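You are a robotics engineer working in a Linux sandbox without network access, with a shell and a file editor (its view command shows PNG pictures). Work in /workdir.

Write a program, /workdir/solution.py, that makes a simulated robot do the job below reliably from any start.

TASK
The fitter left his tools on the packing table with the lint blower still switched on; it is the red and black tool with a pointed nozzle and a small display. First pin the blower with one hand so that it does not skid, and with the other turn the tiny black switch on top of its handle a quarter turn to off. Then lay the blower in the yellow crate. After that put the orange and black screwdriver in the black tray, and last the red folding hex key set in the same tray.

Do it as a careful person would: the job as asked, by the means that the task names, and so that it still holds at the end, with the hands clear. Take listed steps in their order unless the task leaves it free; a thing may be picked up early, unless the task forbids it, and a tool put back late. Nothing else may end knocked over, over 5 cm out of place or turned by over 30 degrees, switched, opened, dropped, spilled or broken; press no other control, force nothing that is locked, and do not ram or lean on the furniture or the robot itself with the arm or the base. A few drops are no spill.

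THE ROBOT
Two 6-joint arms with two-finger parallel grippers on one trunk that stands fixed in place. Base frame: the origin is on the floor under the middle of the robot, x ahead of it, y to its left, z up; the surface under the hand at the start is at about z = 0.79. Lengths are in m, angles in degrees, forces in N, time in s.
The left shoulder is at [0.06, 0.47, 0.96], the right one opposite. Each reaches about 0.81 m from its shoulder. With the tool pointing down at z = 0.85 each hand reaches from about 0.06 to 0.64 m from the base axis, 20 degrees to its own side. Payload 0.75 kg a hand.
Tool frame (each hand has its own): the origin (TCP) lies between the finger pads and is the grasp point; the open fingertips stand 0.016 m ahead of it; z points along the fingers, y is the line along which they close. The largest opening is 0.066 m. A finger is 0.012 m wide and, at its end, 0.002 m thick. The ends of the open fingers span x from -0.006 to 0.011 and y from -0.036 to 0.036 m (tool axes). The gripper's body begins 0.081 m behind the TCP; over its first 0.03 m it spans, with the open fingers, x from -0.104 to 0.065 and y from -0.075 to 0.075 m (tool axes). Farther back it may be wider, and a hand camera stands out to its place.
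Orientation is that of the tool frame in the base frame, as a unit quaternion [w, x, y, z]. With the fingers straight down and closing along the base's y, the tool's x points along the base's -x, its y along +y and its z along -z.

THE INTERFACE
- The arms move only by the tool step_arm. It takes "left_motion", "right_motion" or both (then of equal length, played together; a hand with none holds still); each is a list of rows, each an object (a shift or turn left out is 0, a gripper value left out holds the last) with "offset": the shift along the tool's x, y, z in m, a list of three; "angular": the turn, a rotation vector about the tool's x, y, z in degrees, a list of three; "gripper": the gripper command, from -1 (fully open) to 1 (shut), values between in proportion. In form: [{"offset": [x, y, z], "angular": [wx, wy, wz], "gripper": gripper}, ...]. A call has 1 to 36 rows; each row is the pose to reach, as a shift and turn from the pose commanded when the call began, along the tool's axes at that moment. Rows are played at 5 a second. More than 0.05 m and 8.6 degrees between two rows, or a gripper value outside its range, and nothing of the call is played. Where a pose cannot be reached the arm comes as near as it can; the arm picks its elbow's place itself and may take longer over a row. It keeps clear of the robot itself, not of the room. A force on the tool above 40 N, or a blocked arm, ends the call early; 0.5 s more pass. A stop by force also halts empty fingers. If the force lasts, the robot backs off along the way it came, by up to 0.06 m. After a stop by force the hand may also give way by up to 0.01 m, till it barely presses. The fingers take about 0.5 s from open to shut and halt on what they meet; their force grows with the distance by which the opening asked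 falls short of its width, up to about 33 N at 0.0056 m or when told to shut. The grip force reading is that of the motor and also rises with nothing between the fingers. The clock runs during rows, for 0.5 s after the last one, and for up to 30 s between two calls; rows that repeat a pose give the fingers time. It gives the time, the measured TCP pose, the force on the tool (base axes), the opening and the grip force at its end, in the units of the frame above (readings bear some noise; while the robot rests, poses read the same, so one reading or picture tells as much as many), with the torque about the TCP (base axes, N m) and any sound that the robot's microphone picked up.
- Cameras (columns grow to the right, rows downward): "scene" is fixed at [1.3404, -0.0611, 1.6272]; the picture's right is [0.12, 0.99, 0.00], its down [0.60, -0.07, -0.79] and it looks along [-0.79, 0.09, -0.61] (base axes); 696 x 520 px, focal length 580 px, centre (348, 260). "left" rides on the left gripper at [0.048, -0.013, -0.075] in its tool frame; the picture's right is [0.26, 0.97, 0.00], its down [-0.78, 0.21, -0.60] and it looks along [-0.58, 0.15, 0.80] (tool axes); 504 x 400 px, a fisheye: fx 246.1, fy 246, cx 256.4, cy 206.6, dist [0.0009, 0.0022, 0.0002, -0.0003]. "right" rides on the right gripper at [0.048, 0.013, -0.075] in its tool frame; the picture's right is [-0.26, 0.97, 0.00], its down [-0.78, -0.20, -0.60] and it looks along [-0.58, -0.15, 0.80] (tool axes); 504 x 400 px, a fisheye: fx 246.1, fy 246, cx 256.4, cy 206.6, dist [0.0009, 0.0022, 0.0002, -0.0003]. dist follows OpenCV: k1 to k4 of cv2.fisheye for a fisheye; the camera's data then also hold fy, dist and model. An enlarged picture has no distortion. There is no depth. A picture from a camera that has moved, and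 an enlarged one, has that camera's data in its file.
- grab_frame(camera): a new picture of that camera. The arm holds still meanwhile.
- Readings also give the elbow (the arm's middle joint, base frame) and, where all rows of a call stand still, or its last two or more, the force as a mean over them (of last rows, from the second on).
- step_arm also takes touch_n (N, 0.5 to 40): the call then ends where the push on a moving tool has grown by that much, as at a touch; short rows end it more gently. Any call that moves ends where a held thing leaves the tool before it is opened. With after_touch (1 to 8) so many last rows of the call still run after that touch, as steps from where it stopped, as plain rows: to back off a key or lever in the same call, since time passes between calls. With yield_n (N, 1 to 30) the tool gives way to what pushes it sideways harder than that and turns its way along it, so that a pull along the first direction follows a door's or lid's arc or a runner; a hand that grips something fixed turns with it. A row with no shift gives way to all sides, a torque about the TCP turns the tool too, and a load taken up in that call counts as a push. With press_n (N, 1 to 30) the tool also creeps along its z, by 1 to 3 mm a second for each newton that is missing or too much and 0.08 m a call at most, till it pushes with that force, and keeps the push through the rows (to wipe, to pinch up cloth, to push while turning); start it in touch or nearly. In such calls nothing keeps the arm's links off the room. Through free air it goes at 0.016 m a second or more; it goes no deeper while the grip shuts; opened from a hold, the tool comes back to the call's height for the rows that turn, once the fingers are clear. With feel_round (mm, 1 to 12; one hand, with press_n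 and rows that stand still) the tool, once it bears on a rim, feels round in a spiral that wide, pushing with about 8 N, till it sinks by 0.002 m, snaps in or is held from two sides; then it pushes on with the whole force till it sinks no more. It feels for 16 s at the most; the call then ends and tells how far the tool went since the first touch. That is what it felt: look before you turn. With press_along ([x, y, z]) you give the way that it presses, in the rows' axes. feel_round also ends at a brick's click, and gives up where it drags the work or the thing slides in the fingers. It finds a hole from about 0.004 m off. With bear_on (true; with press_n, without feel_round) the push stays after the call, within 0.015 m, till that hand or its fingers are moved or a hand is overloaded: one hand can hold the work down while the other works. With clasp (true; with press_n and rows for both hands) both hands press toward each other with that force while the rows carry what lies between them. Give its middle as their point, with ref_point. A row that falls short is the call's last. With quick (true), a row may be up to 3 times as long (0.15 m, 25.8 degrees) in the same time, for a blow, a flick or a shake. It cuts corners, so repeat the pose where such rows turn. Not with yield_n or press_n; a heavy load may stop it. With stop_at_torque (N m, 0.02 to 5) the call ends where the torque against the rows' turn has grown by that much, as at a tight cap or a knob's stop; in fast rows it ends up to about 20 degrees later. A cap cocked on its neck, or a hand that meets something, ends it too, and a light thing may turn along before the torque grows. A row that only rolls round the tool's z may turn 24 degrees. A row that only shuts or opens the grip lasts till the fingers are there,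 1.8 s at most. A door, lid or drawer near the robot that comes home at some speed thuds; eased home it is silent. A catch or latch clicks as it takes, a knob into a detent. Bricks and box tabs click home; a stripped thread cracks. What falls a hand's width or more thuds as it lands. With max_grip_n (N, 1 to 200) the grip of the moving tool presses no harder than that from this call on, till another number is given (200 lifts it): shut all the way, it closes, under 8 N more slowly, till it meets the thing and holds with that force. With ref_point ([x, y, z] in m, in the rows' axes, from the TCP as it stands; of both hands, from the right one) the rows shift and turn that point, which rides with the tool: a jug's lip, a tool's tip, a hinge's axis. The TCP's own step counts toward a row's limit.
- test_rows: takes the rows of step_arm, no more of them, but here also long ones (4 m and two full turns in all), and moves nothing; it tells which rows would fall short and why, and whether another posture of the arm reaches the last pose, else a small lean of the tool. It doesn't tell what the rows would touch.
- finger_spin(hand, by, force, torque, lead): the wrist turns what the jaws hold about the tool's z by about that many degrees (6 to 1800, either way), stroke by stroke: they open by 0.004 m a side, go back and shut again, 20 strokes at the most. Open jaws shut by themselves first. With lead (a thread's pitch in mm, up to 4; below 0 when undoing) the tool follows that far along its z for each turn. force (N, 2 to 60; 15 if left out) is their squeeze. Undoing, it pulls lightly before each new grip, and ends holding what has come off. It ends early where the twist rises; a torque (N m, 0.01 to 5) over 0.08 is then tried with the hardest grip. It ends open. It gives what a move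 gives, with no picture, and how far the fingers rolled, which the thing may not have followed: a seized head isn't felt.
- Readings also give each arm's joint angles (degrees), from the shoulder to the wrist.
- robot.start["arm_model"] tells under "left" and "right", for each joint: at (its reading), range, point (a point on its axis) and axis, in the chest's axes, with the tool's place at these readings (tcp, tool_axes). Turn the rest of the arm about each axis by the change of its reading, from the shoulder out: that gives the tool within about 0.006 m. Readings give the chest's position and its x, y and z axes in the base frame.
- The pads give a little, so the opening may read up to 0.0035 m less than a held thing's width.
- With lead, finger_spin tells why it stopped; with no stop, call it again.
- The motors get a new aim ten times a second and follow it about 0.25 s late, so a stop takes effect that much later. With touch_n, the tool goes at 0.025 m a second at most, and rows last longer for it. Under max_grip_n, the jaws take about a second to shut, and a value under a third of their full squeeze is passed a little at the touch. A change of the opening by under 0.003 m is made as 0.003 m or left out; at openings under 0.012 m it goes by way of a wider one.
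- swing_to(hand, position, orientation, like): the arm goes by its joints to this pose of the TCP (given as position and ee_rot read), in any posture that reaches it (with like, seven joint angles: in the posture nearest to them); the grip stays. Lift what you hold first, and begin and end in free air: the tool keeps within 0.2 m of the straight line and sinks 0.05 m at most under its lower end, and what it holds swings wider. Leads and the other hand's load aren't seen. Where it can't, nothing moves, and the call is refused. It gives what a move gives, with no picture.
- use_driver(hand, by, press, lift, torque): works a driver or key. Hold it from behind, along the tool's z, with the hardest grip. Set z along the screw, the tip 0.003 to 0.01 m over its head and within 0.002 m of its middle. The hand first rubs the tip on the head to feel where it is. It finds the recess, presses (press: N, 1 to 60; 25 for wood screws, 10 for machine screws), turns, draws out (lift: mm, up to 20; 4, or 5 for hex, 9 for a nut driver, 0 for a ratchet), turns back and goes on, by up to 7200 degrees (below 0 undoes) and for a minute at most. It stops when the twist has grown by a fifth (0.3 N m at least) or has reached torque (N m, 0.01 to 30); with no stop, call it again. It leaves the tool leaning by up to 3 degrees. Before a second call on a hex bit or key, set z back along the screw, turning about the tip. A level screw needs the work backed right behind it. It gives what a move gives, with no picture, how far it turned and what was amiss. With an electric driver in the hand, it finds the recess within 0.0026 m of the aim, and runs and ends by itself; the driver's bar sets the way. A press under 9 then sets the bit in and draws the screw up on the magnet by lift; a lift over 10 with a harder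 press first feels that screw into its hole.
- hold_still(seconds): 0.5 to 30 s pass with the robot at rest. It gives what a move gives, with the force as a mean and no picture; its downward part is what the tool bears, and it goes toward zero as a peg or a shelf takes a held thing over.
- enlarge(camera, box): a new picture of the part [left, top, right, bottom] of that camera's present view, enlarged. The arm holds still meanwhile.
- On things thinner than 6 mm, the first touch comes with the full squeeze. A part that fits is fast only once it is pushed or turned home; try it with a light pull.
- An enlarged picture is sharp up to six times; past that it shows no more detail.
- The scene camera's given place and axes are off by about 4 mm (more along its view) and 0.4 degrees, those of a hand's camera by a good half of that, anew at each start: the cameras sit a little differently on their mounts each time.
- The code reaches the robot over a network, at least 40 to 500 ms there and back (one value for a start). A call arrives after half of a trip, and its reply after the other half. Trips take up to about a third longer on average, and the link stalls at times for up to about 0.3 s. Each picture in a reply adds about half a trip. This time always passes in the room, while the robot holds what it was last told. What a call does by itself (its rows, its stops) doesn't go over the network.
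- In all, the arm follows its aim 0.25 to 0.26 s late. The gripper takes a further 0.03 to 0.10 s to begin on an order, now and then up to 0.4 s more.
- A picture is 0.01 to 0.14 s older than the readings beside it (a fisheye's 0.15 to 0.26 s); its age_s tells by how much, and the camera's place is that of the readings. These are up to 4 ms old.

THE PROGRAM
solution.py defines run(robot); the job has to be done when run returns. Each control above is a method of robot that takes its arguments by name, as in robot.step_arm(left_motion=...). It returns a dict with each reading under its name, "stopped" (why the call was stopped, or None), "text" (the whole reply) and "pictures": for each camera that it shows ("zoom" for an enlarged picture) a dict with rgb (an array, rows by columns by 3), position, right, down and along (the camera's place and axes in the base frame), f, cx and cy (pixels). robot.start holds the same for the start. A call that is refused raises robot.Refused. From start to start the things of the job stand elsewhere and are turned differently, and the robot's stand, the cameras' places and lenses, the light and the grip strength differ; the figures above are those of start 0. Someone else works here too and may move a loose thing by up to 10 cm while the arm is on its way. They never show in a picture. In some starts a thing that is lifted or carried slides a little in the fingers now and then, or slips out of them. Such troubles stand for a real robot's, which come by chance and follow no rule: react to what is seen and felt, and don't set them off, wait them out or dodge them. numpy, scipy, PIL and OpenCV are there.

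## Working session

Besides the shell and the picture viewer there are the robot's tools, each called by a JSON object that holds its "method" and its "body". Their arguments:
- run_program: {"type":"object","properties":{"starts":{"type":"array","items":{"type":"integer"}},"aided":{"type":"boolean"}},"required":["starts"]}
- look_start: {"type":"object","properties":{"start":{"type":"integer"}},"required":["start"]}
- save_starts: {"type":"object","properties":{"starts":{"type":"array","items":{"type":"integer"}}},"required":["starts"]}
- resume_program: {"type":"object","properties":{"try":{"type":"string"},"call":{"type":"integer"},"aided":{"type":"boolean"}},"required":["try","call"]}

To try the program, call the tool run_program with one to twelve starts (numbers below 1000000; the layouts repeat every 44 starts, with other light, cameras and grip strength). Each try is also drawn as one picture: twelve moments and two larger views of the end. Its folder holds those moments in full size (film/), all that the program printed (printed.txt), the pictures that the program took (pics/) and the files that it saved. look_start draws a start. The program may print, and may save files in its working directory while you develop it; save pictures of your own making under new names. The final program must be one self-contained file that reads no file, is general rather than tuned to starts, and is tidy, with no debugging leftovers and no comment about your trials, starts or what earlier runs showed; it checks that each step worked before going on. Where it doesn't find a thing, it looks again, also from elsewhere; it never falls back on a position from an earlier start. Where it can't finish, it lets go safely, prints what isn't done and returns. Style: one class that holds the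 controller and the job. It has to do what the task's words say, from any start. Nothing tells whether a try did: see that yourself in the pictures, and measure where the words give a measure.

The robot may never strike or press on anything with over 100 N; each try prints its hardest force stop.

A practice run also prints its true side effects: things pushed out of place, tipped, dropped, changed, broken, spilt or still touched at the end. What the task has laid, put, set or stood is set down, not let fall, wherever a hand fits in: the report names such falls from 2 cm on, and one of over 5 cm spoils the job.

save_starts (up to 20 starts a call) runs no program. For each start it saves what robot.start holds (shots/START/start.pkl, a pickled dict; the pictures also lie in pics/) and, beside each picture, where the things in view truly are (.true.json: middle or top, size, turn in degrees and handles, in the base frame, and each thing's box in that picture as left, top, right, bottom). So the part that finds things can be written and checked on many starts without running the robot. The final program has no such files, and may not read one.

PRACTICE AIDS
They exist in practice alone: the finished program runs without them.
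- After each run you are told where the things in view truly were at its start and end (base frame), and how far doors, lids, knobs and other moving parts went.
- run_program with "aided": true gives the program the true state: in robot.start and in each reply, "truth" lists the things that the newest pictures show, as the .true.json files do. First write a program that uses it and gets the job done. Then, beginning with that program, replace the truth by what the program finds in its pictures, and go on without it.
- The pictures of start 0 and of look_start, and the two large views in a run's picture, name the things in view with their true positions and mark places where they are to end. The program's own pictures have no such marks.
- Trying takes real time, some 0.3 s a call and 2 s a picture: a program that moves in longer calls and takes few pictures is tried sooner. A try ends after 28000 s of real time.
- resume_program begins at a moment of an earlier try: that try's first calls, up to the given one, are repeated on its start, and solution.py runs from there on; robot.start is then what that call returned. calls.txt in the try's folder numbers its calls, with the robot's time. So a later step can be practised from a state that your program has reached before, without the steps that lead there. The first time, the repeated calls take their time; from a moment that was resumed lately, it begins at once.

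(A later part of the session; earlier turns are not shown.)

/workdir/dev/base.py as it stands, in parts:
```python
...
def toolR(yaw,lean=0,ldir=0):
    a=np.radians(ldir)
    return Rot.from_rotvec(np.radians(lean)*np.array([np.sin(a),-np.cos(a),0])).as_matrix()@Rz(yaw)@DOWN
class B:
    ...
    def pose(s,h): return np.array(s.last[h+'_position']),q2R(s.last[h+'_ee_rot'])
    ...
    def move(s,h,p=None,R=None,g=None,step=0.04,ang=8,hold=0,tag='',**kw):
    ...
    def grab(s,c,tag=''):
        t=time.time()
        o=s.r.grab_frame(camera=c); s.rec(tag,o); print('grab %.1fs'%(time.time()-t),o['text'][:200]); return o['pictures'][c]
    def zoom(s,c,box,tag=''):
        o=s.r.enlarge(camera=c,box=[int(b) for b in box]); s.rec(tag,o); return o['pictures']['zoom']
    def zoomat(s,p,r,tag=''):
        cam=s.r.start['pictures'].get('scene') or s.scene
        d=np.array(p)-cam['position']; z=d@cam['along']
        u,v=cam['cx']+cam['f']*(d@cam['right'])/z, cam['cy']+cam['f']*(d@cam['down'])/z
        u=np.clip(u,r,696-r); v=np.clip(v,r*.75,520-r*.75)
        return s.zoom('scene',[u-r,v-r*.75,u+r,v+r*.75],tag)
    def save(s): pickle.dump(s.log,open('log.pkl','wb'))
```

View /workdir/dev/m.png

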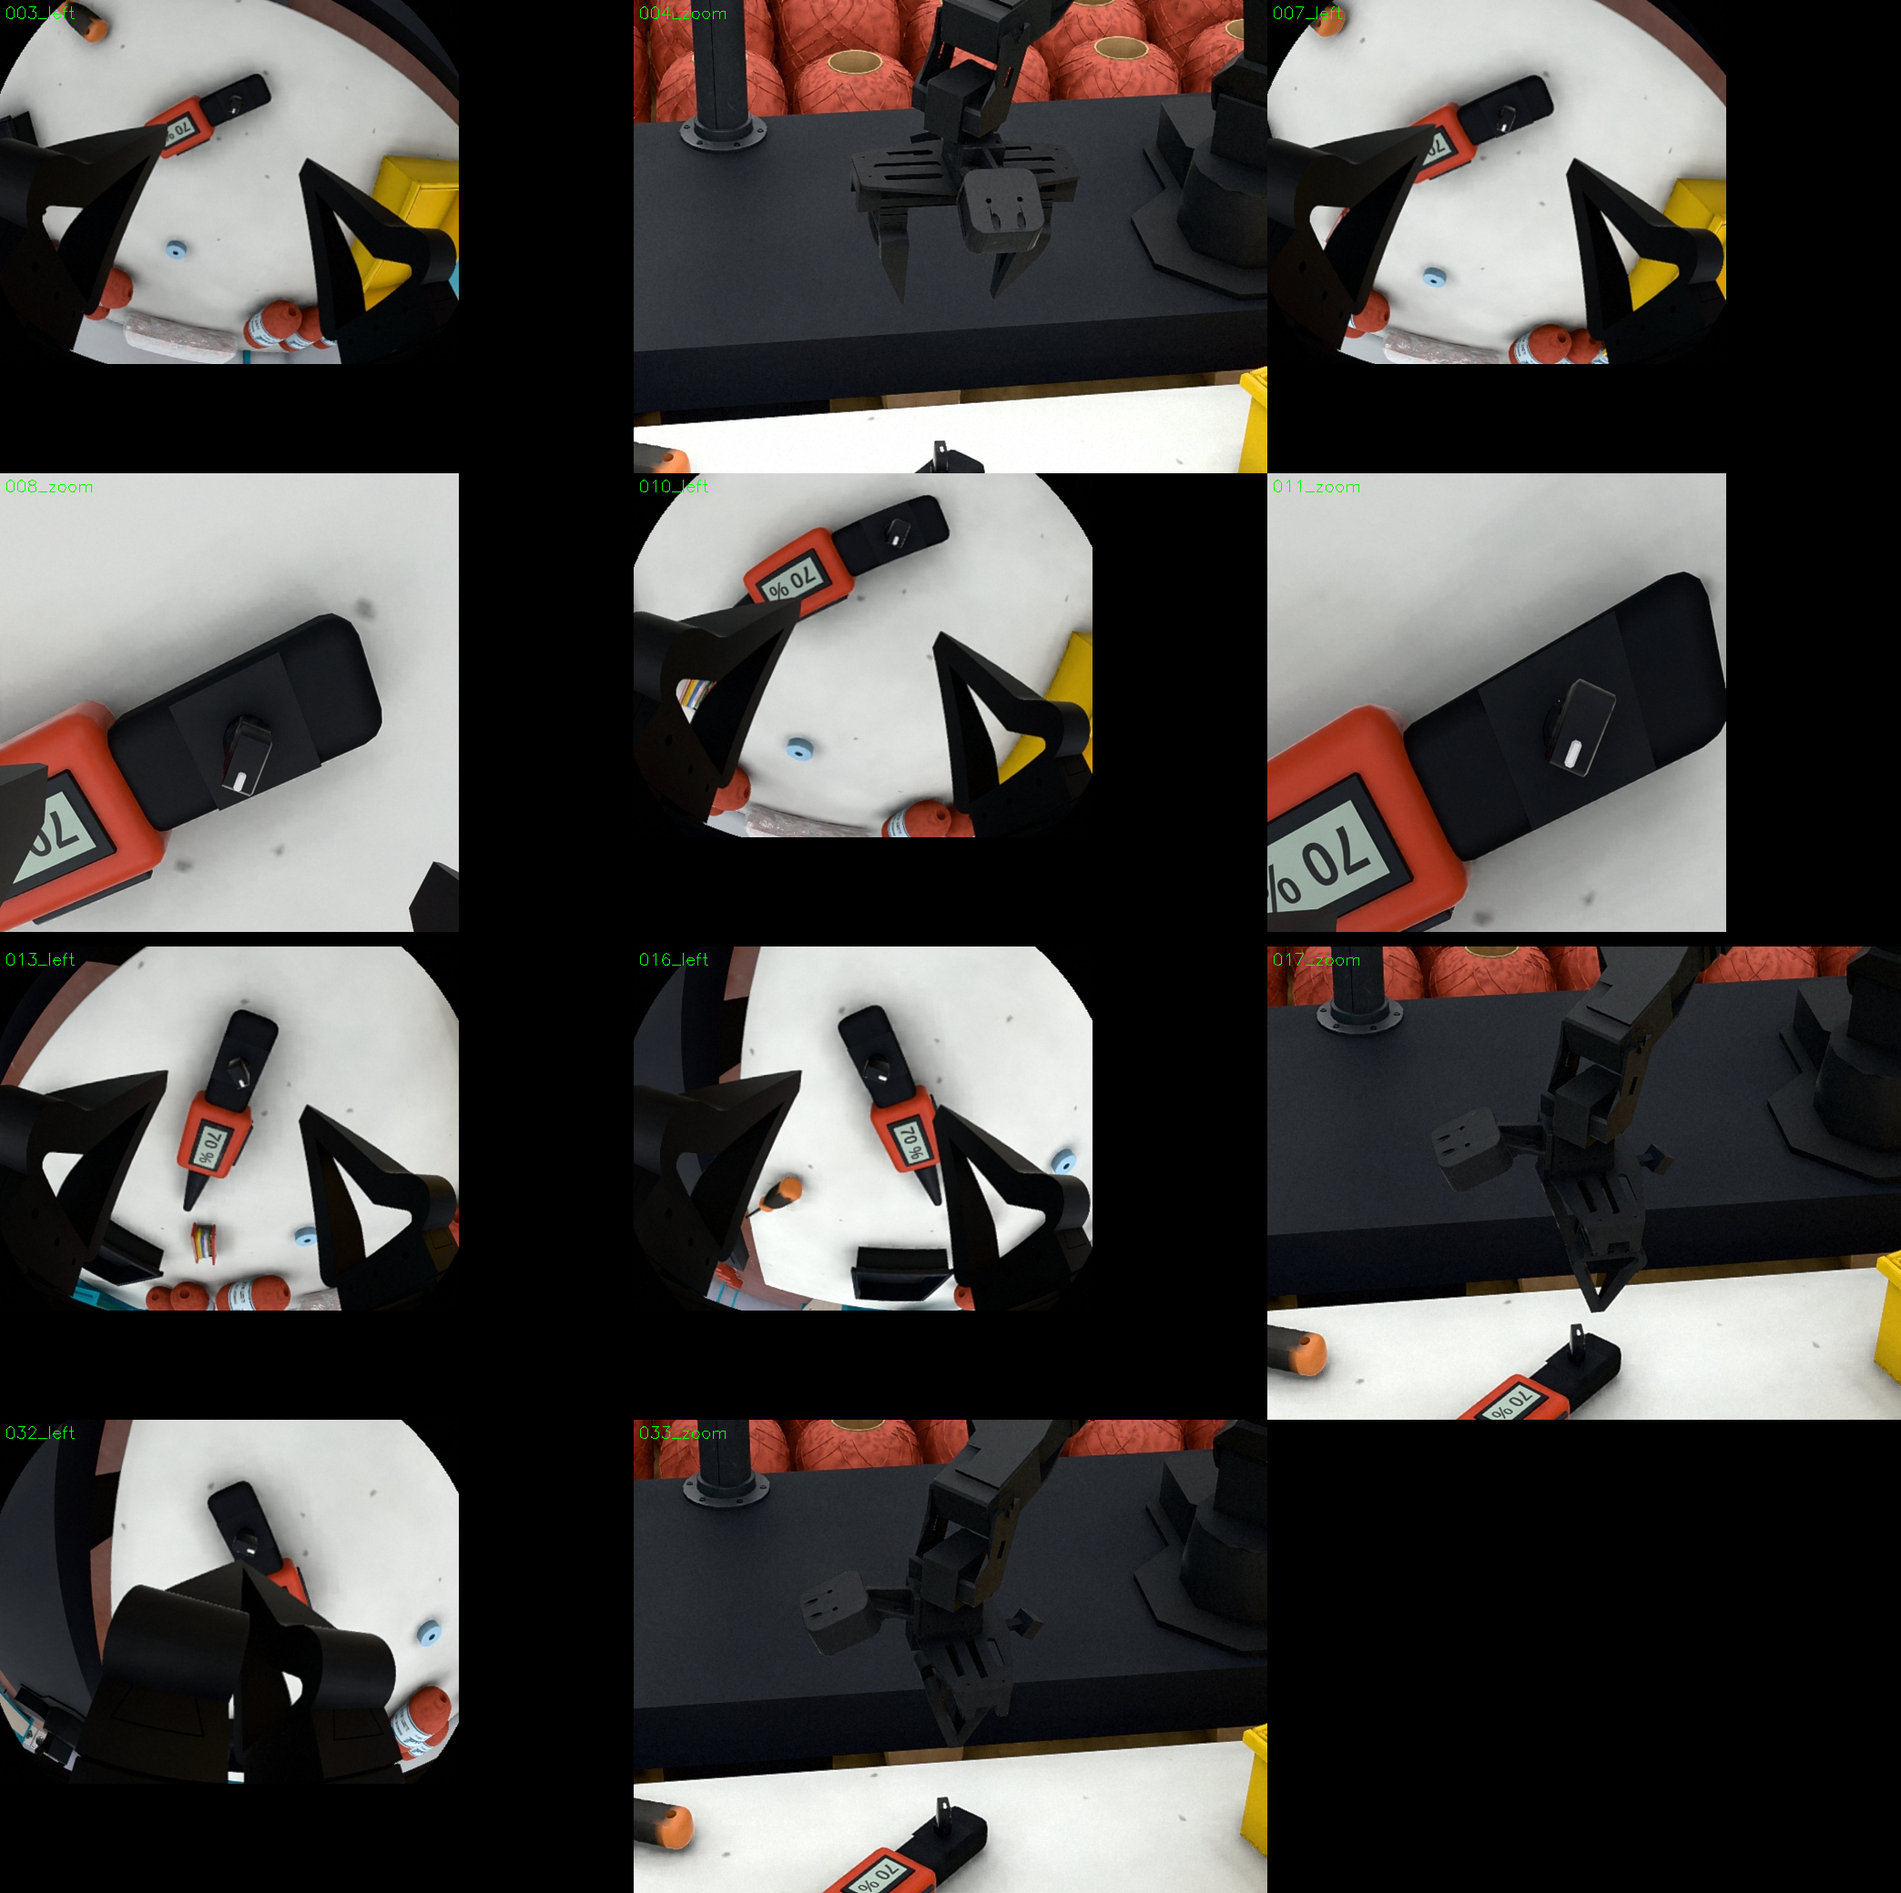

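```bash
cd /workdir; cat > dev/lay.py <<'E'
import json,pickle,numpy as np
def truth(s):
    T={}
    for c in ['left','right','scene']:
        for t in json.load(open(f'/workdir/shots/{s}/pics/000_{c}.true.json'))['things']:
            if t['name'] not in T or 'top' in t: T[t['name']]=t
    return T
def start(s): return pickle.load(open(f'/workdir/shots/{s}/start.pkl','rb'))
E
cat > dev/reach.py <<'E'
import sys; sys.path.insert(0,'dev')
from lay import *; from base import *
SH={'left':np.array([.06,.47,.96]),'right':np.array([.06,-.47,.96])}
def need(h,p,yaw,lim=0.595,maxp=50):
    # smallest tilt of closing axis that reaches, with pitch about it up to maxp
    a=np.array([np.cos(np.radians(yaw)),np.sin(np.radians(yaw)),0]); c=np.cross([0,0,1],a)
    for tilt in range(0,70,2):
        for pit in sorted(range(-maxp,maxp+1,2),key=abs):
            for sg in (1,-1):
                t,q=np.radians(tilt*sg),np.radians(pit)
                z=np.sin(q)*a+np.cos(q)*(np.sin(t)*c+np.cos(t)*np.array([0,0,-1]))
                if np.linalg.norm(p-0.2*z-SH[h])<lim: return tilt,abs(pit)
    return None
for s in range(44):
    T=truth(s); d=start(s)
    hx=T['hex key set']; b=T['lint blower']; sw=np.array(T['lint blower switch']['centre'])
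    dist=lambda h,p: np.linalg.norm((np.array(p)-SH[h])[:2])
    print(s,'hex R',need('right',np.array(hx['centre']),hx['yaw']),'L',need('left',np.array(hx['centre']),hx['yaw']),'| sw L %.2f R %.2f body L %.2f R %.2f yaw %d'%(dist('left',sw),dist('right',sw),dist('left',b['centre']),dist('right',b['centre']),b['yaw']),'| start',np.round(d['left_position'],2),np.round(d['right_position'],2),d['arm_model']['left']['point'][1],d['chest position'])
for s in range(60):
    for c in ['left','right','scene']:
        for t in json.load(open(f'/workdir/shots/{s}/pics/000_{c}.true.json'))['things']:
            if 'crate' in t['name'] and 'centre' in t: print(s,t); break
E
python3 dev/reach.py | head -50 | cut -c1-200
```

```text
0 hex R (20, 24) L (18, 50) | sw L 0.45 R 0.67 body L 0.53 R 0.65 yaw -46 | start [0.32 0.15 1.07] [ 0.27 -0.11  1.1 ] [0.06, 0.47, 0.0] [0.0, -0.0, 0.9601]
1 hex R (0, 24) L None | sw L 0.49 R 0.66 body L 0.57 R 0.67 yaw -31 | start [0.29 0.01 1.06] [ 0.3  -0.29  1.14] [0.06, 0.47, 0.0] [0.0001, 0.0, 0.9599]
2 hex R (0, 4) L None | sw L 0.56 R 0.61 body L 0.63 R 0.61 yaw -34 | start [0.28 0.06 1.06] [ 0.38 -0.33  1.07] [0.06, 0.47, 0.0] [0.0, -0.0002, 0.9601]
3 hex R (0, 0) L None | sw L 0.61 R 0.53 body L 0.67 R 0.55 yaw -23 | start [0.4  0.47 1.12] [ 0.3  -0.29  1.12] [0.06, 0.47, 0.0] [0.0001, -0.0001, 0.96]
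4 hex R (0, 0) L None | sw L 0.56 R 0.65 body L 0.61 R 0.57 yaw -103 | start [0.4  0.47 1.1 ] [ 0.4  -0.4   1.11] [0.06, 0.47, 0.0] [-0.0001, -0.0001, 0.9602]
5 hex R (0, 34) L None | sw L 0.56 R 0.73 body L 0.55 R 0.65 yaw -141 | start [0.27 0.1  1.07] [ 0.36 -0.22  1.07] [0.06, 0.47, 0.0] [0.0001, -0.0, 0.9601]
6 hex R (0, 0) L None | sw L 0.72 R 0.49 body L 0.79 R 0.44 yaw -86 | start [0.4  0.47 1.09] [ 0.33 -0.49  1.1 ] [0.06, 0.47, 0.0] [0.0001, -0.0002, 0.9599]
7 hex R (0, 0) L None | sw L 0.53 R 0.59 body L 0.61 R 0.56 yaw -54 | start [0.29 0.02 1.06] [ 0.3  -0.29  1.16] [0.06, 0.47, 0.0] [-0.0, -0.0, 0.96]
8 hex R (0, 2) L None | sw L 0.72 R 0.47 body L 0.80 R 0.43 yaw -82 | start [0.4  0.47 1.04] [ 0.29 -0.36  1.19] [0.06, 0.47, 0.0] [0.0001, 0.0001, 0.9601]
9 hex R (0, 26) L None | sw L 0.56 R 0.77 body L 0.60 R 0.71 yaw -94 | start [0.27 0.1  1.1 ] [ 0.31 -0.17  1.12] [0.06, 0.47, 0.0] [0.0, -0.0001, 0.96]
10 hex R (0, 0) L (14, 40) | sw L 0.39 R 0.74 body L 0.47 R 0.74 yaw -27 | start [0.32 0.14 1.07] [ 0.27 -0.09  1.07] [0.06, 0.47, 0.0] [0.0001, 0.0, 0.9601]
11 hex R (0, 22) L None | sw L 0.73 R 0.62 body L 0.77 R 0.55 yaw -116 | start [0.4  0.47 1.13] [ 0.37 -0.36  1.14] [0.06, 0.47, 0.0] [0.0, -0.0001, 0.9599]
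12 hex R (0, 2) L None | sw L 0.70 R 0.61 body L 0.77 R 0.57 yaw -83 | start [0.4  0.47 1.12] [ 0.3  -0.3   1.12] [0.06, 0.47, 0.0] [-0.0001, 0.0001, 0.9601]
13 hex R (0, 0) L None | sw L 0.69 R 0.63 body L 0.74 R 0.57 yaw -103 | start [0.4  0.47 1.04] [ 0.3  -0.29  1.15] [0.06, 0.47, 0.0] [-0.0, -0.0001, 0.96]
14 hex R (0, 0) L (0, 46) | sw L 0.43 R 0.74 body L 0.46 R 0.66 yaw -117 | start [0.28 0.09 1.07] [ 0.27 -0.11  1.07] [0.06, 0.47, 0.0] [-0.0001, 0.0, 0.96]
15 hex R (0, 0) L None | sw L 0.63 R 0.53 body L 0.70 R 0.47 yaw -89 | start [0.4  0.47 1.14] [ 0.32 -0.36  1.14] [0.06, 0.47, 0.0] [-0.0001, -0.0, 0.9599]
16 hex R (0, 26) L None | sw L 0.54 R 0.67 body L 0.52 R 0.60 yaw -154 | start [0.28 0.09 1.07] [ 0.36 -0.22  1.07] [0.06, 0.47, 0.0] [0.0, -0.0002, 0.96]
17 hex R (0, 0) L None | sw L 0.71 R 0.50 body L 0.78 R 0.45 yaw -86 | start [0.4  0.47 1.1 ] [ 0.32 -0.44  1.11] [0.06, 0.47, 0.0] [0.0001, -0.0001, 0.9599]
18 hex R (0, 0) L (54, 30) | sw L 0.53 R 0.67 body L 0.60 R 0.61 yaw -80 | start [0.29 0.04 1.06] [ 0.43 -0.35  1.07] [0.06, 0.47, 0.0] [0.0, 0.0001, 0.9598]
19 hex R (16, 26) L (0, 12) | sw L 0.48 R 0.84 body L 0.42 R 0.78 yaw -163 | start [0.35 0.24 1.09] [ 0.29 -0.05  1.06] [0.06, 0.47, 0.0] [-0.0001, -0.0, 0.9599]
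20 hex R (0, 20) L None | sw L 0.72 R 0.61 body L 0.70 R 0.54 yaw -161 | start [0.4  0.47 1.11] [ 0.35 -0.48  1.11] [0.06, 0.47, 0.0] [-0.0, -0.0001, 0.9599]
21 hex R (0, 0) L None | sw L 0.56 R 0.67 body L 0.58 R 0.59 yaw -120 | start [0.28 0.07 1.11] [ 0.36 -0.22  1.07] [0.06, 0.47, 0.0] [-0.0001, -0.0, 0.9601]
22 hex R (0, 16) L None | sw L 0.63 R 0.64 body L 0.67 R 0.57 yaw -108 | start [0.29 0.05 1.06] [ 0.3  -0.29  1.15] [0.06, 0.47, 0.0] [0.0002, -0.0, 0.9599]
23 hex R (20, 28) L None | sw L 0.61 R 0.62 body L 0.58 R 0.56 yaw -165 | start [0.29 0.04 1.06] [ 0.27 -0.22  1.14] [0.06, 0.47, 0.0] [-0.0, 0.0, 0.9598]
24 hex R (0, 18) L None | sw L 0.59 R 0.78 body L 0.65 R 0.73 yaw -78 | start [0.27 0.12 1.07] [ 0.36 -0.22  1.07] [0.06, 0.47, 0.0] [0.0002, 0.0001, 0.9599]
25 hex R (0, 14) L None | sw L 0.51 R 0.68 body L 0.53 R 0.60 yaw -123 | start [0.29 0.03 1.06] [ 0.29 -0.21  1.12] [0.06, 0.47, 0.0] [0.0001, 0.0, 0.9598]
26 hex R (0, 34) L None | sw L 0.47 R 0.72 body L 0.54 R 0.66 yaw -78 | start [0.27 0.1  1.07] [ 0.4  -0.47  1.06] [0.06, 0.47, 0.0] [-0.0001, 0.0001, 0.96]
27 hex R (0, 0) L None | sw L 0.72 R 0.52 body L 0.71 R 0.44 yaw -155 | start [0.4  0.47 1.1 ] [ 0.36 -0.41  1.11] [0.06, 0.47, 0.0] [-0.0, -0.0001, 0.9601]
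28 hex R (0, 36) L (12, 46) | sw L 0.49 R 0.67 body L 0.53 R 0.59 yaw -111 | start [0.27 0.11 1.07] [ 0.32 -0.15  1.07] [0.06, 0.47, 0.0] [0.0001, -0.0, 0.96]
29 hex R (0, 0) L None | sw L 0.55 R 0.66 body L 0.60 R 0.59 yaw -100 | start [0.29 0.05 1.06] [ 0.3  -0.29  1.17] [0.06, 0.47, 0.0] [0.0001, 0.0, 0.96]
30 hex R (0, 0) L None | sw L 0.61 R 0.54 body L 0.64 R 0.46 yaw -130 | start [0.29 0.02 1.06] [ 0.27 -0.35  1.17] [0.06, 0.47, 0.0] [0.0001, 0.0001, 0.9599]
31 hex R (0, 0) L None | sw L 0.53 R 0.67 body L 0.57 R 0.59 yaw -108 | start [0.29 0.04 1.06] [ 0.3  -0.18  1.1 ] [0.06, 0.47, 0.0] [0.0002, 0.0, 0.9602]
32 hex R (0, 36) L None | sw L 0.47 R 0.68 body L 0.52 R 0.60 yaw -104 | start [0.28 0.09 1.07] [ 0.29 -0.2   1.14] [0.06, 0.47, 0.0] [0.0, 0.0, 0.96]
33 hex R (0, 0) L None | sw L 0.60 R 0.63 body L 0.68 R 0.62 yaw -49 | start [0.29 0.01 1.06] [ 0.28 -0.21  1.12] [0.06, 0.47, 0.0] [-0.0001, 0.0001, 0.96]
34 hex R (0, 0) L None | sw L 0.56 R 0.71 body L 0.55 R 0.63 yaw -143 | start [0.27 0.1  1.07] [ 0.38 -0.27  1.07] [0.06, 0.47, 0.0] [-0.0, 0.0, 0.9602]
35 hex R (0, 0) L None | sw L 0.57 R 0.70 body L 0.62 R 0.62 yaw -105 | start [0.28 0.06 1.07] [ 0.39 -0.26  1.07] [0.06, 0.47, 0.0] [0.0002, 0.0001, 0.96]
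36 hex R (0, 2) L None | sw L 0.57 R 0.62 body L 0.64 R 0.56 yaw -87 | start [0.29 0.03 1.06] [ 0.33 -0.25  1.07] [0.06, 0.47, 0.0] [0.0001, 0.0, 0.96]
37 hex R (6, 8) L None | sw L 0.52 R 0.61 body L 0.60 R 0.58 yaw -58 | start [0.28 0.07 1.07] [ 0.38 -0.27  1.07] [0.06, 0.47, 0.0] [0.0001, 0.0001, 0.9598]
38 hex R (0, 20) L None | sw L 0.59 R 0.61 body L 0.67 R 0.60 yaw -45 | start [0.29 0.01 1.06] [ 0.31 -0.28  1.14] [0.06, 0.47, 0.0] [-0.0001, -0.0, 0.9602]
39 hex R (24, 24) L None | sw L 0.67 R 0.62 body L 0.65 R 0.55 yaw -156 | start [0.28 0.07 1.09] [ 0.39 -0.28  1.07] [0.06, 0.47, 0.0] [-0.0001, 0.0001, 0.96]
40 hex R (0, 0) L None | sw L 0.67 R 0.55 body L 0.74 R 0.49 yaw -91 | start [0.4  0.47 1.04] [ 0.4  -0.47  1.04] [0.06, 0.47, 0.0] [-0.0, 0.0002, 0.9598]
41 hex R (0, 0) L None | sw L 0.68 R 0.50 body L 0.75 R 0.53 yaw -27 | start [0.4  0.47 1.04] [ 0.29 -0.44  1.15] [0.06, 0.47, 0.0] [-0.0, -0.0001, 0.96]
42 hex R (32, 44) L (10, 46) | sw L 0.48 R 0.81 body L 0.50 R 0.72 yaw -116 | start [0.31 0.18 1.12] [ 0.29 -0.05  1.06] [0.06, 0.47, 0.0] [-0.0001, 0.0001, 0.96]
43 hex R (0, 2) L None | sw L 0.64 R 0.52 body L 0.71 R 0.46 yaw -89 | start [0.4  0.47 1.09] [ 0.36 -0.46  1.1 ] [0.06, 0.47, 0.0] [0.0001, -0.0001, 0.96]
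3 {'name': 'steamed yarn crate', 'centre': [0.521, 0.268, 0.84], 'size': [0.416, 0.276, 0.1], 'yaw': -55.0, 'tilt': 0, 'foot_top_z': [0.79, 0.89], 'box': [1, -11, 264, 245]}
3 {'name': 'steamed yarn crate', 'centre': [0.521, 0.268, 0.84], 'size': [0.416, 0.276, 0.1], 'yaw': -55.0, 'tilt': 0, 'foot_top_z': [0.79, 0.89], 'box': [412, 25, 536, 252]}
3 {'name': 'steamed yarn crate', 'centre': [0.521, 0.268, 0.84], 'size': [0.416, 0.276, 0.1], 'yaw': -55.0, 'tilt': 0, 'foot_top_z': [0.79, 0.89], 'box': [292, 317, 538, 520]}
4 {'name': 'steamed yarn crate', 'centre': [0.45, 0.311, 0.84], 'size': [0.416, 0.276, 0.1], 'yaw': -174.0, 'tilt': 0, 'foot_top_z': [0.79, 0.89], 'box': [-14, -72, 253, 246]}
4 {'name': 'steamed yarn crate', 'centre': [0.45, 0.311, 0.84], 'size': [0.416, 0.276, 0.1], 'yaw': -174.0, 'tilt': 0, 'foot_top_z': [0.79, 0.89], 'box': [494, 70, 535, 169]}
4 {'name': 'steamed yarn crate', 'centre': [0.45, 0.311, 0.84], 'size': [0.416, 0.276, 0.1], 'yaw': -174.0, 'tilt': 0, 'foot_top_z': [0.79, 0.89], 'box': [238, 293, 526, 520]}Traceback (most recent call last):
  File "/workdir/dev/reach.py", line 22, in <module>
    if 'crate' in t['name'] and 'centre' in t: print(s,t); break
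                                               ~~~~~^^^^^
BrokenPipeError: [Errno 32] Broken pipe
```

```bash
cd /workdir; cat runs/005_start0/pics/007_left.json; echo; cat runs/005_start0/pics/008_zoom.json; echo; cat runs/005_start0/pics/011_zoom.json; echo; python3 -c "
import pickle
L=pickle.load(open('runs/005_start0/log.pkl','rb'))
for t,o,c in L:
    if o['pictures']: print([(k,v['rgb'].shape) for k,v in o['pictures'].items()], o['text'][:80])
print(L[0][1]['text'])
"; ls runs/005_start0
```

```text
{"position": [0.3067, 0.1173, 0.997], "right": [-0.2606, 0.9654, -0.0108], "down": [0.7706, 0.2148, 0.6001], "along": [0.5816, 0.1481, -0.7999], "f": 246.1, "cx": 256.4, "cy": 206.6, "fy": 246.0, "dist": [0.0009, 0.0022, 0.0002, -0.0003], "model": "fisheye", "age_s": 0.201}
{"position": [0.3067, 0.1173, 0.997], "right": [-0.2606, 0.9654, -0.0108], "down": [0.7706, 0.2148, 0.6001], "along": [0.5816, 0.1481, -0.7999], "f": 653.2, "cx": 253.2, "cy": 518.6, "age_s": 0.193}
{"position": [0.3535, 0.1176, 0.9714], "right": [-0.2599, 0.9656, -0.0026], "down": [0.7744, 0.2101, 0.5968], "along": [0.5769, 0.1531, -0.8024], "f": 574.5, "cx": 253.2, "cy": 654.2, "age_s": 0.182}
[('left', (400, 504, 3))] taken
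[('zoom', (520, 696, 3))] 3.15 times; it has an f, cx and cy of its own
[('left', (400, 504, 3))] taken
[('zoom', (504, 504, 3))] 2.65 times; it has an f, cx and cy of its own
[('left', (400, 504, 3))] taken
[('zoom', (504, 504, 3))] 2.33 times; it has an f, cx and cy of its own
[('left', (400, 504, 3))] taken
[('left', (400, 504, 3))] taken
[('zoom', (520, 696, 3))] 3.15 times; it has an f, cx and cy of its own
[('left', (400, 504, 3))] taken
[('zoom', (520, 696, 3))] 3.15 times; it has an f, cx and cy of its own
clock: 2.2
left_position: [0.3189, 0.1545, 1.0657]
left_ee_rot: [-0.004, -0.001, 1.0, 0.004]
left_force: [3.0, -2.3, 2.6]
left_wrist_torque: [0.3, 0.19, 0.01]
left_width: 0.0659
left_finger_force: 0.0
left_joint angles: [50.6, 10.2, 0.0, 75.8, 0.1, 94.8, 50.6]
left_elbow: [0.131, 0.3838, 1.2451]
right_position: [0.2519, -0.3976, 1.0501]
right_ee_rot: [-0.006, -0.001, 1.0, 0.003]
right_force: [8.7, 4.1, 7.0]
right_wrist_torque: [-0.21, 0.35, -0.01]
right_width: 0.0659
right_finger_force: 0.1
right_joint angles: [20.0, -28.9, 0.0, 119.2, 0.6, 90.3, 19.9]
right_elbow: [-0.0271, -0.5021, 1.2511]
right joints allow a turn about the tool's z of: [150.0, -190.0]
chest position: [0.0, -0.0, 0.9601]
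chest axes: [[1.0, 0.0, 0.0], [0.0, 1.0, 0.0], [0.0, 0.0, 1.0]]
calls.txt
film
film.png
log.pkl
pics
printed.txt
solution.py
```

```bash
cd /workdir; cat > dev/e2.py <<'E'
SH={'left':np.array([.06,.47,.96]),'right':np.array([.06,-.47,.96])}
def az(h,p): return np.degrees(np.arctan2(p[1]-SH[h][1],p[0]-SH[h][0]))
def wrap(a,m=360): return (a+m/2)%m-m/2
def fishbox(b,h,p,r):
    pp,R=b.pose(h); sg=-1 if h=='left' else 1
    c=pp+R@[0.048,0.013*sg,-0.075]
    A=np.array([[-0.26*sg,0.97,0],[-0.78,-0.205*sg,-0.6],[-0.58,-0.15*sg,0.8]])@R.T
    d=A@(np.array(p)-c); rho=np.hypot(d[0],d[1]); th=np.arctan2(rho,d[2])
    u,v=256+246*th*d[0]/rho,206+246*th*d[1]/rho
    r=min(199,246*np.arctan(r/np.linalg.norm(d)))
    return [max(0,u-r),max(0,v-r),min(504,u+r),min(400,v+r)]
def reachR(h,p,yaw):
    a=az(h,p); yaw=a+wrap(yaw-a,180)
    for lean in range(0,70,3):
        R=toolR(yaw,lean,a)
        if np.linalg.norm(p-0.2*R[:,2]-SH[h])<0.59: return R
def run(robot):
    b=B(robot); T=b.T
    try:
        for h,y in (('left',.24),('right',-.24)):
            p=np.array([0.15,y,1.08]); b.move(h,p,toolR(az(h,p)))
        b.grab('scene','scene')
        for t in b.log[-1][1]['truth']: T[t['name']]=t
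        f=robot.start['pictures']['scene']['f']
        for n,r in [('lint blower',.16),('cross screwdriver',.14),('hex key set',.09),('condensate tray',.23),('steamed yarn crate',.3)]:
            p=np.array(T[n].get('centre',T[n].get('top')))
            b.zoomat(p,f*r/np.linalg.norm(p-robot.start['pictures']['scene']['position']),'scene '+n)
        bl=T['lint blower']; sw=np.array(T['lint blower switch']['centre'])
        jobs=[('lint blower','left',sw,bl['yaw']+45,.12),('lint blower','left',bl['centre'],bl['yaw'],.12),('lint blower','right',bl['centre'],bl['yaw'],.12),
              ('cross screwdriver','right',T['cross screwdriver']['handles'][0],T['cross screwdriver']['yaw'],.1),('hex key set','right',T['hex key set']['centre'],T['hex key set']['yaw'],.08)]
        for k,(n,h,p,yaw,r) in enumerate(jobs):
            p=np.array(p)
            if k==2:
                q=np.array([0.15,.24,1.08]); b.move('left',b.cmd['left'][0]+[0,0,.1]); b.move('left',q,toolR(az('left',q)))
            if np.linalg.norm((p-SH[h])[:2])>0.68: continue
            R=reachR(h,p+[0,0,0.05],yaw)
            b.move(h,p-0.17*R[:,2],R)
            for d in (0.11,0.055):
                b.move(h,p-d*R[:,2],R,hold=1)
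                b.grab(h,f'{h} {n}')
                b.zoom(h,fishbox(b,h,p,r),f'{h} {n}')
            b.move(h,p+[0,0,0.17]-0.05*R[:,2],R)
    finally:
        b.save()
E
cat dev/base.py dev/e2.py > solution.py
```

```text
(no output)
```

{"method": "run_program", "body": {"starts": [0,1,2,4,5,7,9,10,14,16,23,37], "aided": true}}

```text
start 0: the program ran to its end; ended at 38 s after 42 calls; force stops 0; side effects: none; picture: runs/006_start0/film.png
truly, at the start (base frame, m): lint blower middle [0.411, 0.072, 0.807], turned -46.0 degrees; lint blower switch middle [0.354, 0.131, 0.835], turned to 90.0 degrees (shut 0.0, open 90.0); steamed yarn crate top [0.491, 0.564, 0.794], turned -160.0 degrees; cross screwdriver middle [0.264, -0.153, 0.805], turned -117.0 degrees; condensate tray top [0.573, -0.315, 0.794], turned -72.0 degrees; hex key set middle [0.599, -0.054, 0.804], turned -30.0 degrees; wax ring middle [0.65, 0.109, 0.798], turned -90.0 degrees
truly, at the end (base frame, m): lint blower middle [0.337, 0.067, 0.807], turned -51.0 degrees; lint blower switch middle [0.285, 0.131, 0.835], turned to 90.0 degrees (shut 0.0, open 90.0); steamed yarn crate top [0.491, 0.564, 0.794], turned -160.0 degrees; cross screwdriver middle [0.264, -0.153, 0.805], turned -117.0 degrees; condensate tray top [0.573, -0.315, 0.794], turned -72.0 degrees; hex key set middle [0.599, -0.054, 0.804], turned -30.0 degrees; condensate tray middle [0.573, -0.315, 0.82], turned -72.0 degrees
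truly, parts that move: lint blower switch turns from 0 (shut) to 90 (open) degrees: 90 at the start, 90 to 90 on the way, 90 at the end
1 q [68.8, -19.6, 0.0, 121.6, -0.2, 78.2, 0.1] None []
    ["left joints allow a turn about the tool's z of: [170.0, -170.0]"]
 4.4s right t 25.5 p [0.3751 0.0196 0.9695] err mm [-2.8 -1.3  3.8] deg [-0.3 -0.  -0.2] F [-11.5, -17.8, -4.5] T [0.07, -0.13, -0.02] w 0.0659 0.0 q [57.4, 32.8, 0.0, 61.7, -0.5, 64.7, -76.4] None []
    ["right joints allow a turn about the tool's z of: [250.0, -90.0]"]
 1.8s right t 26.7 p [0.3871 0.0377 0.9137] err mm [-2.5 -1.2  4. ] deg [-0.6  0.   0. ] F [-12.6, -19.5, -0.7] T [-0.42, 0.19, -0.02] w 0.0659 0.1 q [57.3, 40.0, 0.0, 59.7, -0.4, 59.8, -76.6] None []
    ["right joints allow a turn about the tool's z of: [250.0, -90.0]"]
grab 1.1s taken
 1.9s right t 28.2 p [0.398  0.0549 0.8608] err mm [-2.3 -0.6  2.5] deg [-0.5  0.1  0. ] F [-13.3, -19.0, 0.4] T [-0.44, 0.19, 0.02] w 0.0659 0.0 q [57.3, 47.8, 0.0, 55.5, -0.3, 56.1, -76.6] None []
    ["right joints allow a turn about the tool's z of: [250.0, -90.0]"]
grab 1.4s taken
 2.8s right t 30.2 p [0.4007 0.0558 1.017 ] err mm [-0.6 -1.2 -6.7] deg [ 0.1 -0.2 -0. ] F [-5.1, -7.0, -0.6] T [0.25, -0.3, -0.03] w 0.0659 0.1 q [57.1, 53.9, 0.0, 13.5, -0.2, 91.4, -76.9] None []
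    ['right hand out of reach, approached as far as the arm can: row 5 (row 5: the arm is stretched; short by 0.01 m and 0.0 degrees)', "right joints allow a turn about the tool's z of: [250.0, -90.0]"]
 4.0s right t 33.0 p [ 0.291  -0.1009  0.9562] err mm [  1.    2.1 -18.8] deg [-1.1  0.3  0.6] F [10.1, 16.5, 1.2] T [-0.35, 0.1, 0.04] w 0.0659 0.0 q [58.1, 17.7, 0.0, 86.2, -0.3, 77.2, -5.5] None []
    ["right joints allow a turn about the tool's z of: [180.0, -170.0]"]
 1.9s right t 34.2 p [ 0.2901 -0.1027  0.9118] err mm [ 0.1  0.3 -3.2] deg [ 0.5 -0.6  0.3] F [2.6, 2.1, 6.0] T [-0.43, 0.15, 0.05] w 0.0659 0.2 q [58.1, 18.8, 0.0, 93.4, -0.2, 67.0, -5.2] None []
    ["right joints allow a turn about the tool's z of: [180.0, -170.0]"]
grab 1.2s taken
 1.9s right t 35.7 p [ 0.2904 -0.1016  0.8559] err mm [ 0.4  1.4 -4.1] deg [ 0.7 -0.7  0.3] F [1.8, 2.9, 5.6] T [-0.41, 0.15, 0.07] w 0.0659 0.1 q [58.1, 23.7, 0.0, 97.5, -0.2, 58.0, -5.1] None []
    ["right joints allow a turn about the tool's z of: [180.0, -170.0]"]
grab 0.9s taken
 2.7s right t 37.7 p [ 0.2892 -0.1059  1.002 ] err mm [ -0.8  -2.9 -23. ] deg [-1.3  0.6  0.2] F [-0.2, -0.7, -8.4] T [0.27, -0.27, -0.01] w 0.0659 0.0 q [57.9, 15.3, 0.0, 80.8, -0.2, 85.3, -5.3] None []
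    ["right joints allow a turn about the tool's z of: [180.0, -170.0]"]

start 1: the program ran to its end; ended at 61 s after 50 calls; force stops 0; side effects: none; picture: runs/006_start1/film.png
truly, at the start (base frame, m): lint blower middle [0.464, 0.063, 0.807], turned -31.0 degrees; lint blower switch middle [0.393, 0.105, 0.835], turned to 90.0 degrees (shut 0.0, open 90.0); steamed yarn crate top [0.515, 0.399, 0.794], turned -88.0 degrees; cross screwdriver middle [0.343, -0.519, 0.805], turned 103.0 degrees; condensate tray top [0.511, -0.538, 0.794], turned -89.0 degrees; hex key set middle [0.685, -0.243, 0.804], turned -138.0 degrees
truly, at the end (base frame, m): lint blower middle [0.384, -0.001, 0.807], turned -43.0 degrees; steamed yarn crate top [0.515, 0.399, 0.794], turned -88.0 degrees; cross screwdriver middle [0.343, -0.519, 0.805], turned 103.0 degrees; condensate tray top [0.511, -0.538, 0.794], turned -89.0 degrees; hex key set middle [0.685, -0.243, 0.804], turned -138.0 degrees; rust yarn ball middle [0.829, -0.165, 0.839]; wax ring middle [0.65, -0.087, 0.798], turned -90.0 degrees; rust yarn ball middle [0.855, -0.351, 0.839]; rust yarn ball middle [0.989, -0.246, 0.839]; rust yarn ball middle [0.893, -0.481, 0.839]; condensate tray middle [0.511, -0.538, 0.82], turned -89.0 degrees
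truly, parts that move: lint blower switch turns from 0 (shut) to 90 (open) degrees: 90 at the start, 90 to 90 on the way, 90 at the end
w 0.066 0.1 q [52.9, 51.9, 0.0, 18.1, -0.1, 82.8, 83.6] None []
    ["right joints allow a turn about the tool's z of: [90.0, -250.0]"]
 6.2s right t 43.6 p [ 0.3548 -0.5697  0.9746] err mm [-0.2  4.3 -0.4] deg [ 0.9 -0.4  0.1] F [-11.3, 5.0, -4.4] T [-0.01, -0.41, -0.07] w 0.066 0.0 q [-19.3, -6.6, 0.0, 114.2, 1.0, 72.3, 57.2] None []
    ["right joints allow a turn about the tool's z of: [110.0, -230.0]"]
 2.2s right t 45.0 p [ 0.3562 -0.5725  0.9182] err mm [1.2 1.5 3.2] deg [ 0.6 -0.7  0.1] F [1.1, 0.4, 6.3] T [0.22, 0.39, -0.08] w 0.066 0.0 q [-19.7, -2.0, 0.0, 120.7, 1.0, 61.0, 56.8] None []
    ["right joints allow a turn about the tool's z of: [110.0, -230.0]"]
grab 0.9s taken
 2.2s right t 47.2 p [ 0.357  -0.5729  0.8622] err mm [2.  1.1 2.2] deg [ 0.6 -0.8  0.1] F [0.7, -0.8, 7.2] T [0.11, 0.44, -0.01] w 0.066 0.1 q [-19.6, 4.5, 0.0, 125.4, 1.1, 49.7, 56.7] None []
    ["right joints allow a turn about the tool's z of: [110.0, -230.0]"]
grab 1.0s taken
 2.9s right t 49.9 p [ 0.3554 -0.5737  1.0136] err mm [  0.4   0.3 -11.4] deg [1.5 1.1 0.1] F [2.9, 0.3, -7.9] T [0.05, -0.38, -0.09] w 0.066 0.1 q [-20.0, -6.9, 0.0, 106.9, 1.0, 81.6, 56.7] None []
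    ["right joints allow a turn about the tool's z of: [110.0, -230.0]"]
 6.0s right t 53.9 p [ 0.6192 -0.2692  0.9606] err mm [-0.8 -2.6  1.3] deg [ 0.4  0.  -0.5] F [-19.8, -7.0, -4.3] T [-0.01, -0.3, -0.02] w 0.066 0.0 q [19.7, 33.4, 0.0, 63.2, 0.3, 59.3, -21.8] None []
    ["right joints allow a turn about the tool's z of: [190.0, -150.0]"]
 1.9s right t 55.3 p [ 0.6421 -0.2595  0.9051] err mm [-0.8 -1.2  0.6] deg [ 0.3  0.5 -0.4] F [-19.3, -7.2, 0.4] T [-0.25, 0.38, 0.01] w 0.066 0.0 q [19.8, 41.8, 0.0, 59.0, 0.3, 55.6, -21.9] None []
    ["right joints allow a turn about the tool's z of: [190.0, -150.0]"]
grab 1.2s taken
 2.3s right t 57.6 p [ 0.6623 -0.2518  0.8551] err mm [-1.7 -1.2  0.9] deg [ 0.3  0.5 -0.4] F [-22.1, -8.0, 2.4] T [-0.22, 0.37, 0.0] w 0.066 0.0 q [19.8, 50.1, 0.0, 53.0, 0.3, 53.3, -22.0] None []
    ["right joints allow a turn about the tool's z of: [190.0, -150.0]"]
grab 1.0s taken
 3.2s right t 60.4 p [ 0.6677 -0.2497  1.01  ] err mm [ 1.8  0.2 -9.7] deg [ 0.9 -1.4 -0.2] F [-1.4, 0.2, 3.3] T [0.02, -0.42, -0.05] w 0.066 0.1 q [19.8, 55.0, 0.0, 14.1, 0.3, 85.3, -21.9] None []
    ['right hand out of reach, approached as far as the arm can: row 5 (row 5: the arm is stretched; short by 0.02 m and 0.0 degrees)', "right joints allow a turn about the tool's z of: [190.0, -150.0]"]

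start 2: the program ran to its end; ended at 43 s after 50 calls; force stops 0; side effects: none; picture: runs/006_start2/film.png
truly, at the start (base frame, m): lint blower middle [0.468, -0.015, 0.807], turned -34.0 degrees; lint blower switch middle [0.4, 0.031, 0.835], turned to 90.0 degrees (shut 0.0, open 90.0); steamed yarn crate top [0.495, 0.423, 0.794], turned 170.0 degrees; cross screwdriver middle [0.3, -0.221, 0.805], turned 31.0 degrees; condensate tray top [0.405, -0.51, 0.794], turned 63.0 degrees; hex key set middle [0.58, -0.177, 0.804], turned 135.0 degrees; condensate tray middle [0.405, -0.51, 0.82], turned 63.0 degrees
truly, at the end (base frame, m): lint blower middle [0.468, -0.015, 0.807], turned -34.0 degrees; lint blower switch middle [0.4, 0.031, 0.835], turned to 90.0 degrees (shut 0.0, open 90.0); steamed yarn crate top [0.495, 0.423, 0.794], turned 170.0 degrees; cross screwdriver middle [0.3, -0.221, 0.805], turned 31.0 degrees; condensate tray top [0.405, -0.51, 0.794], turned 63.0 degrees; hex key set middle [0.58, -0.177, 0.804], turned 135.0 degrees; wax ring middle [0.65, -0.032, 0.798], turned -90.0 degrees; rust yarn ball middle [0.829, -0.165, 0.839]; rust yarn ball middle [0.855, -0.351, 0.839]; condensate tray middle [0.405, -0.51, 0.82], turned 63.0 degrees; steamed yarn crate middle [0.495, 0.423, 0.84], turned 170.0 degrees; rust yarn ball middle [0.989, -0.246, 0.839]
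truly, parts that move: lint blower switch turns from 0 (shut) to 90 (open) degrees: 90 at the start, 90 to 90 on the way, 90 at the end
0.0, 13.2, -0.3, 99.8, 81.9] None []
    ['right hand out of reach, approached as far as the arm can: row 4 (row 4: the arm is stretched; short by 0.03 m and 0.0 degrees)', "right joints allow a turn about the tool's z of: [90.0, -250.0]"]
 3.4s right t 31.6 p [ 0.254  -0.249   0.9086] err mm [  2.    1.  -66.4] deg [-0.8  0.1 -0.5] F [10.0, 10.3, 0.1] T [-0.24, 0.32, -0.1] w 0.066 0.0 q [48.9, -3.8, 0.0, 124.9, -0.4, 59.6, 18.6] None []
    ["right joints allow a turn about the tool's z of: [150.0, -190.0]"]
 1.6s right t 32.8 p [ 0.2544 -0.2484  0.8564] err mm [  2.4   1.6 -58.6] deg [ 0.4 -0.9 -0. ] F [2.4, 2.5, 7.1] T [-0.3, 0.35, -0.09] w 0.066 0.0 q [49.0, 1.9, 0.0, 130.2, -0.5, 47.0, 18.3] None []
    ["right joints allow a turn about the tool's z of: [150.0, -190.0]"]
grab 0.9s taken
 1.7s right t 34.1 p [ 0.2552 -0.2474  0.8072] err mm [  3.2   2.6 -52.8] deg [ 0.6 -0.9  0.6] F [-0.7, -1.7, 29.1] T [0.29, 1.09, 0.29] w 0.0653 0.1 q [49.0, 9.9, 0.0, 132.7, -0.6, 36.3, 17.8] None []
    ["right joints allow a turn about the tool's z of: [150.0, -190.0]"]
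grab 0.9s taken
 2.1s right t 35.8 p [ 0.2511 -0.2532  0.9524] err mm [ -0.9  -3.2 -72.6] deg [-1.1  0.3 -0.1] F [0.6, -1.3, -9.3] T [0.18, -0.28, -0.01] w 0.066 0.0 q [49.0, -8.4, 0.0, 120.6, -0.6, 68.9, 18.3] None []
    ["right joints allow a turn about the tool's z of: [150.0, -190.0]"]
 3.4s right t 38.4 p [ 0.561  -0.1855  0.911 ] err mm [ -3.5   0.2 -62.1] deg [-0.1  0.1  0.6] F [-24.5, -14.4, -4.4] T [0.27, -0.24, -0.02] w 0.066 0.1 q [29.6, 45.7, 0.0, 47.5, 0.1, 80.9, 73.9] None []
    ["right joints allow a turn about the tool's z of: [100.0, -250.0]"]
 1.7s right t 39.5 p [ 0.5705 -0.1804  0.857 ] err mm [  0.5   2.2 -56.4] deg [ 0.2 -0.3  0.5] F [6.3, 3.4, 5.6] T [-0.12, 0.45, 0.02] w 0.066 0.1 q [29.6, 50.4, 0.0, 49.2, 0.0, 74.1, 74.1] None []
    ["right joints allow a turn about the tool's z of: [100.0, -250.0]"]
grab 0.7s taken
 1.7s right t 40.8 p [ 0.5747 -0.1781  0.8104] err mm [ -0.3   1.7 -48.3] deg [ 0.1 -0.4  0.5] F [-2.7, -0.6, 16.0] T [-0.44, 0.92, 0.04] w 0.066 0.2 q [29.6, 54.8, 0.0, 49.8, 0.0, 69.1, 74.1] None []
    ["right joints allow a turn about the tool's z of: [100.0, -250.0]"]
grab 0.8s taken
 2.2s right t 42.5 p [ 0.5742 -0.1785  0.9603] err mm [ -1.2   1.1 -63.4] deg [-0.2 -0.   0.4] F [-20.6, -11.5, -3.8] T [0.24, -0.32, 0.03] w 0.066 0.1 q [29.6, 55.3, 0.0, 19.7, 0.0, 99.0, 74.2] None []
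    ["right joints allow a turn about the tool's z of: [100.0, -250.0]"]

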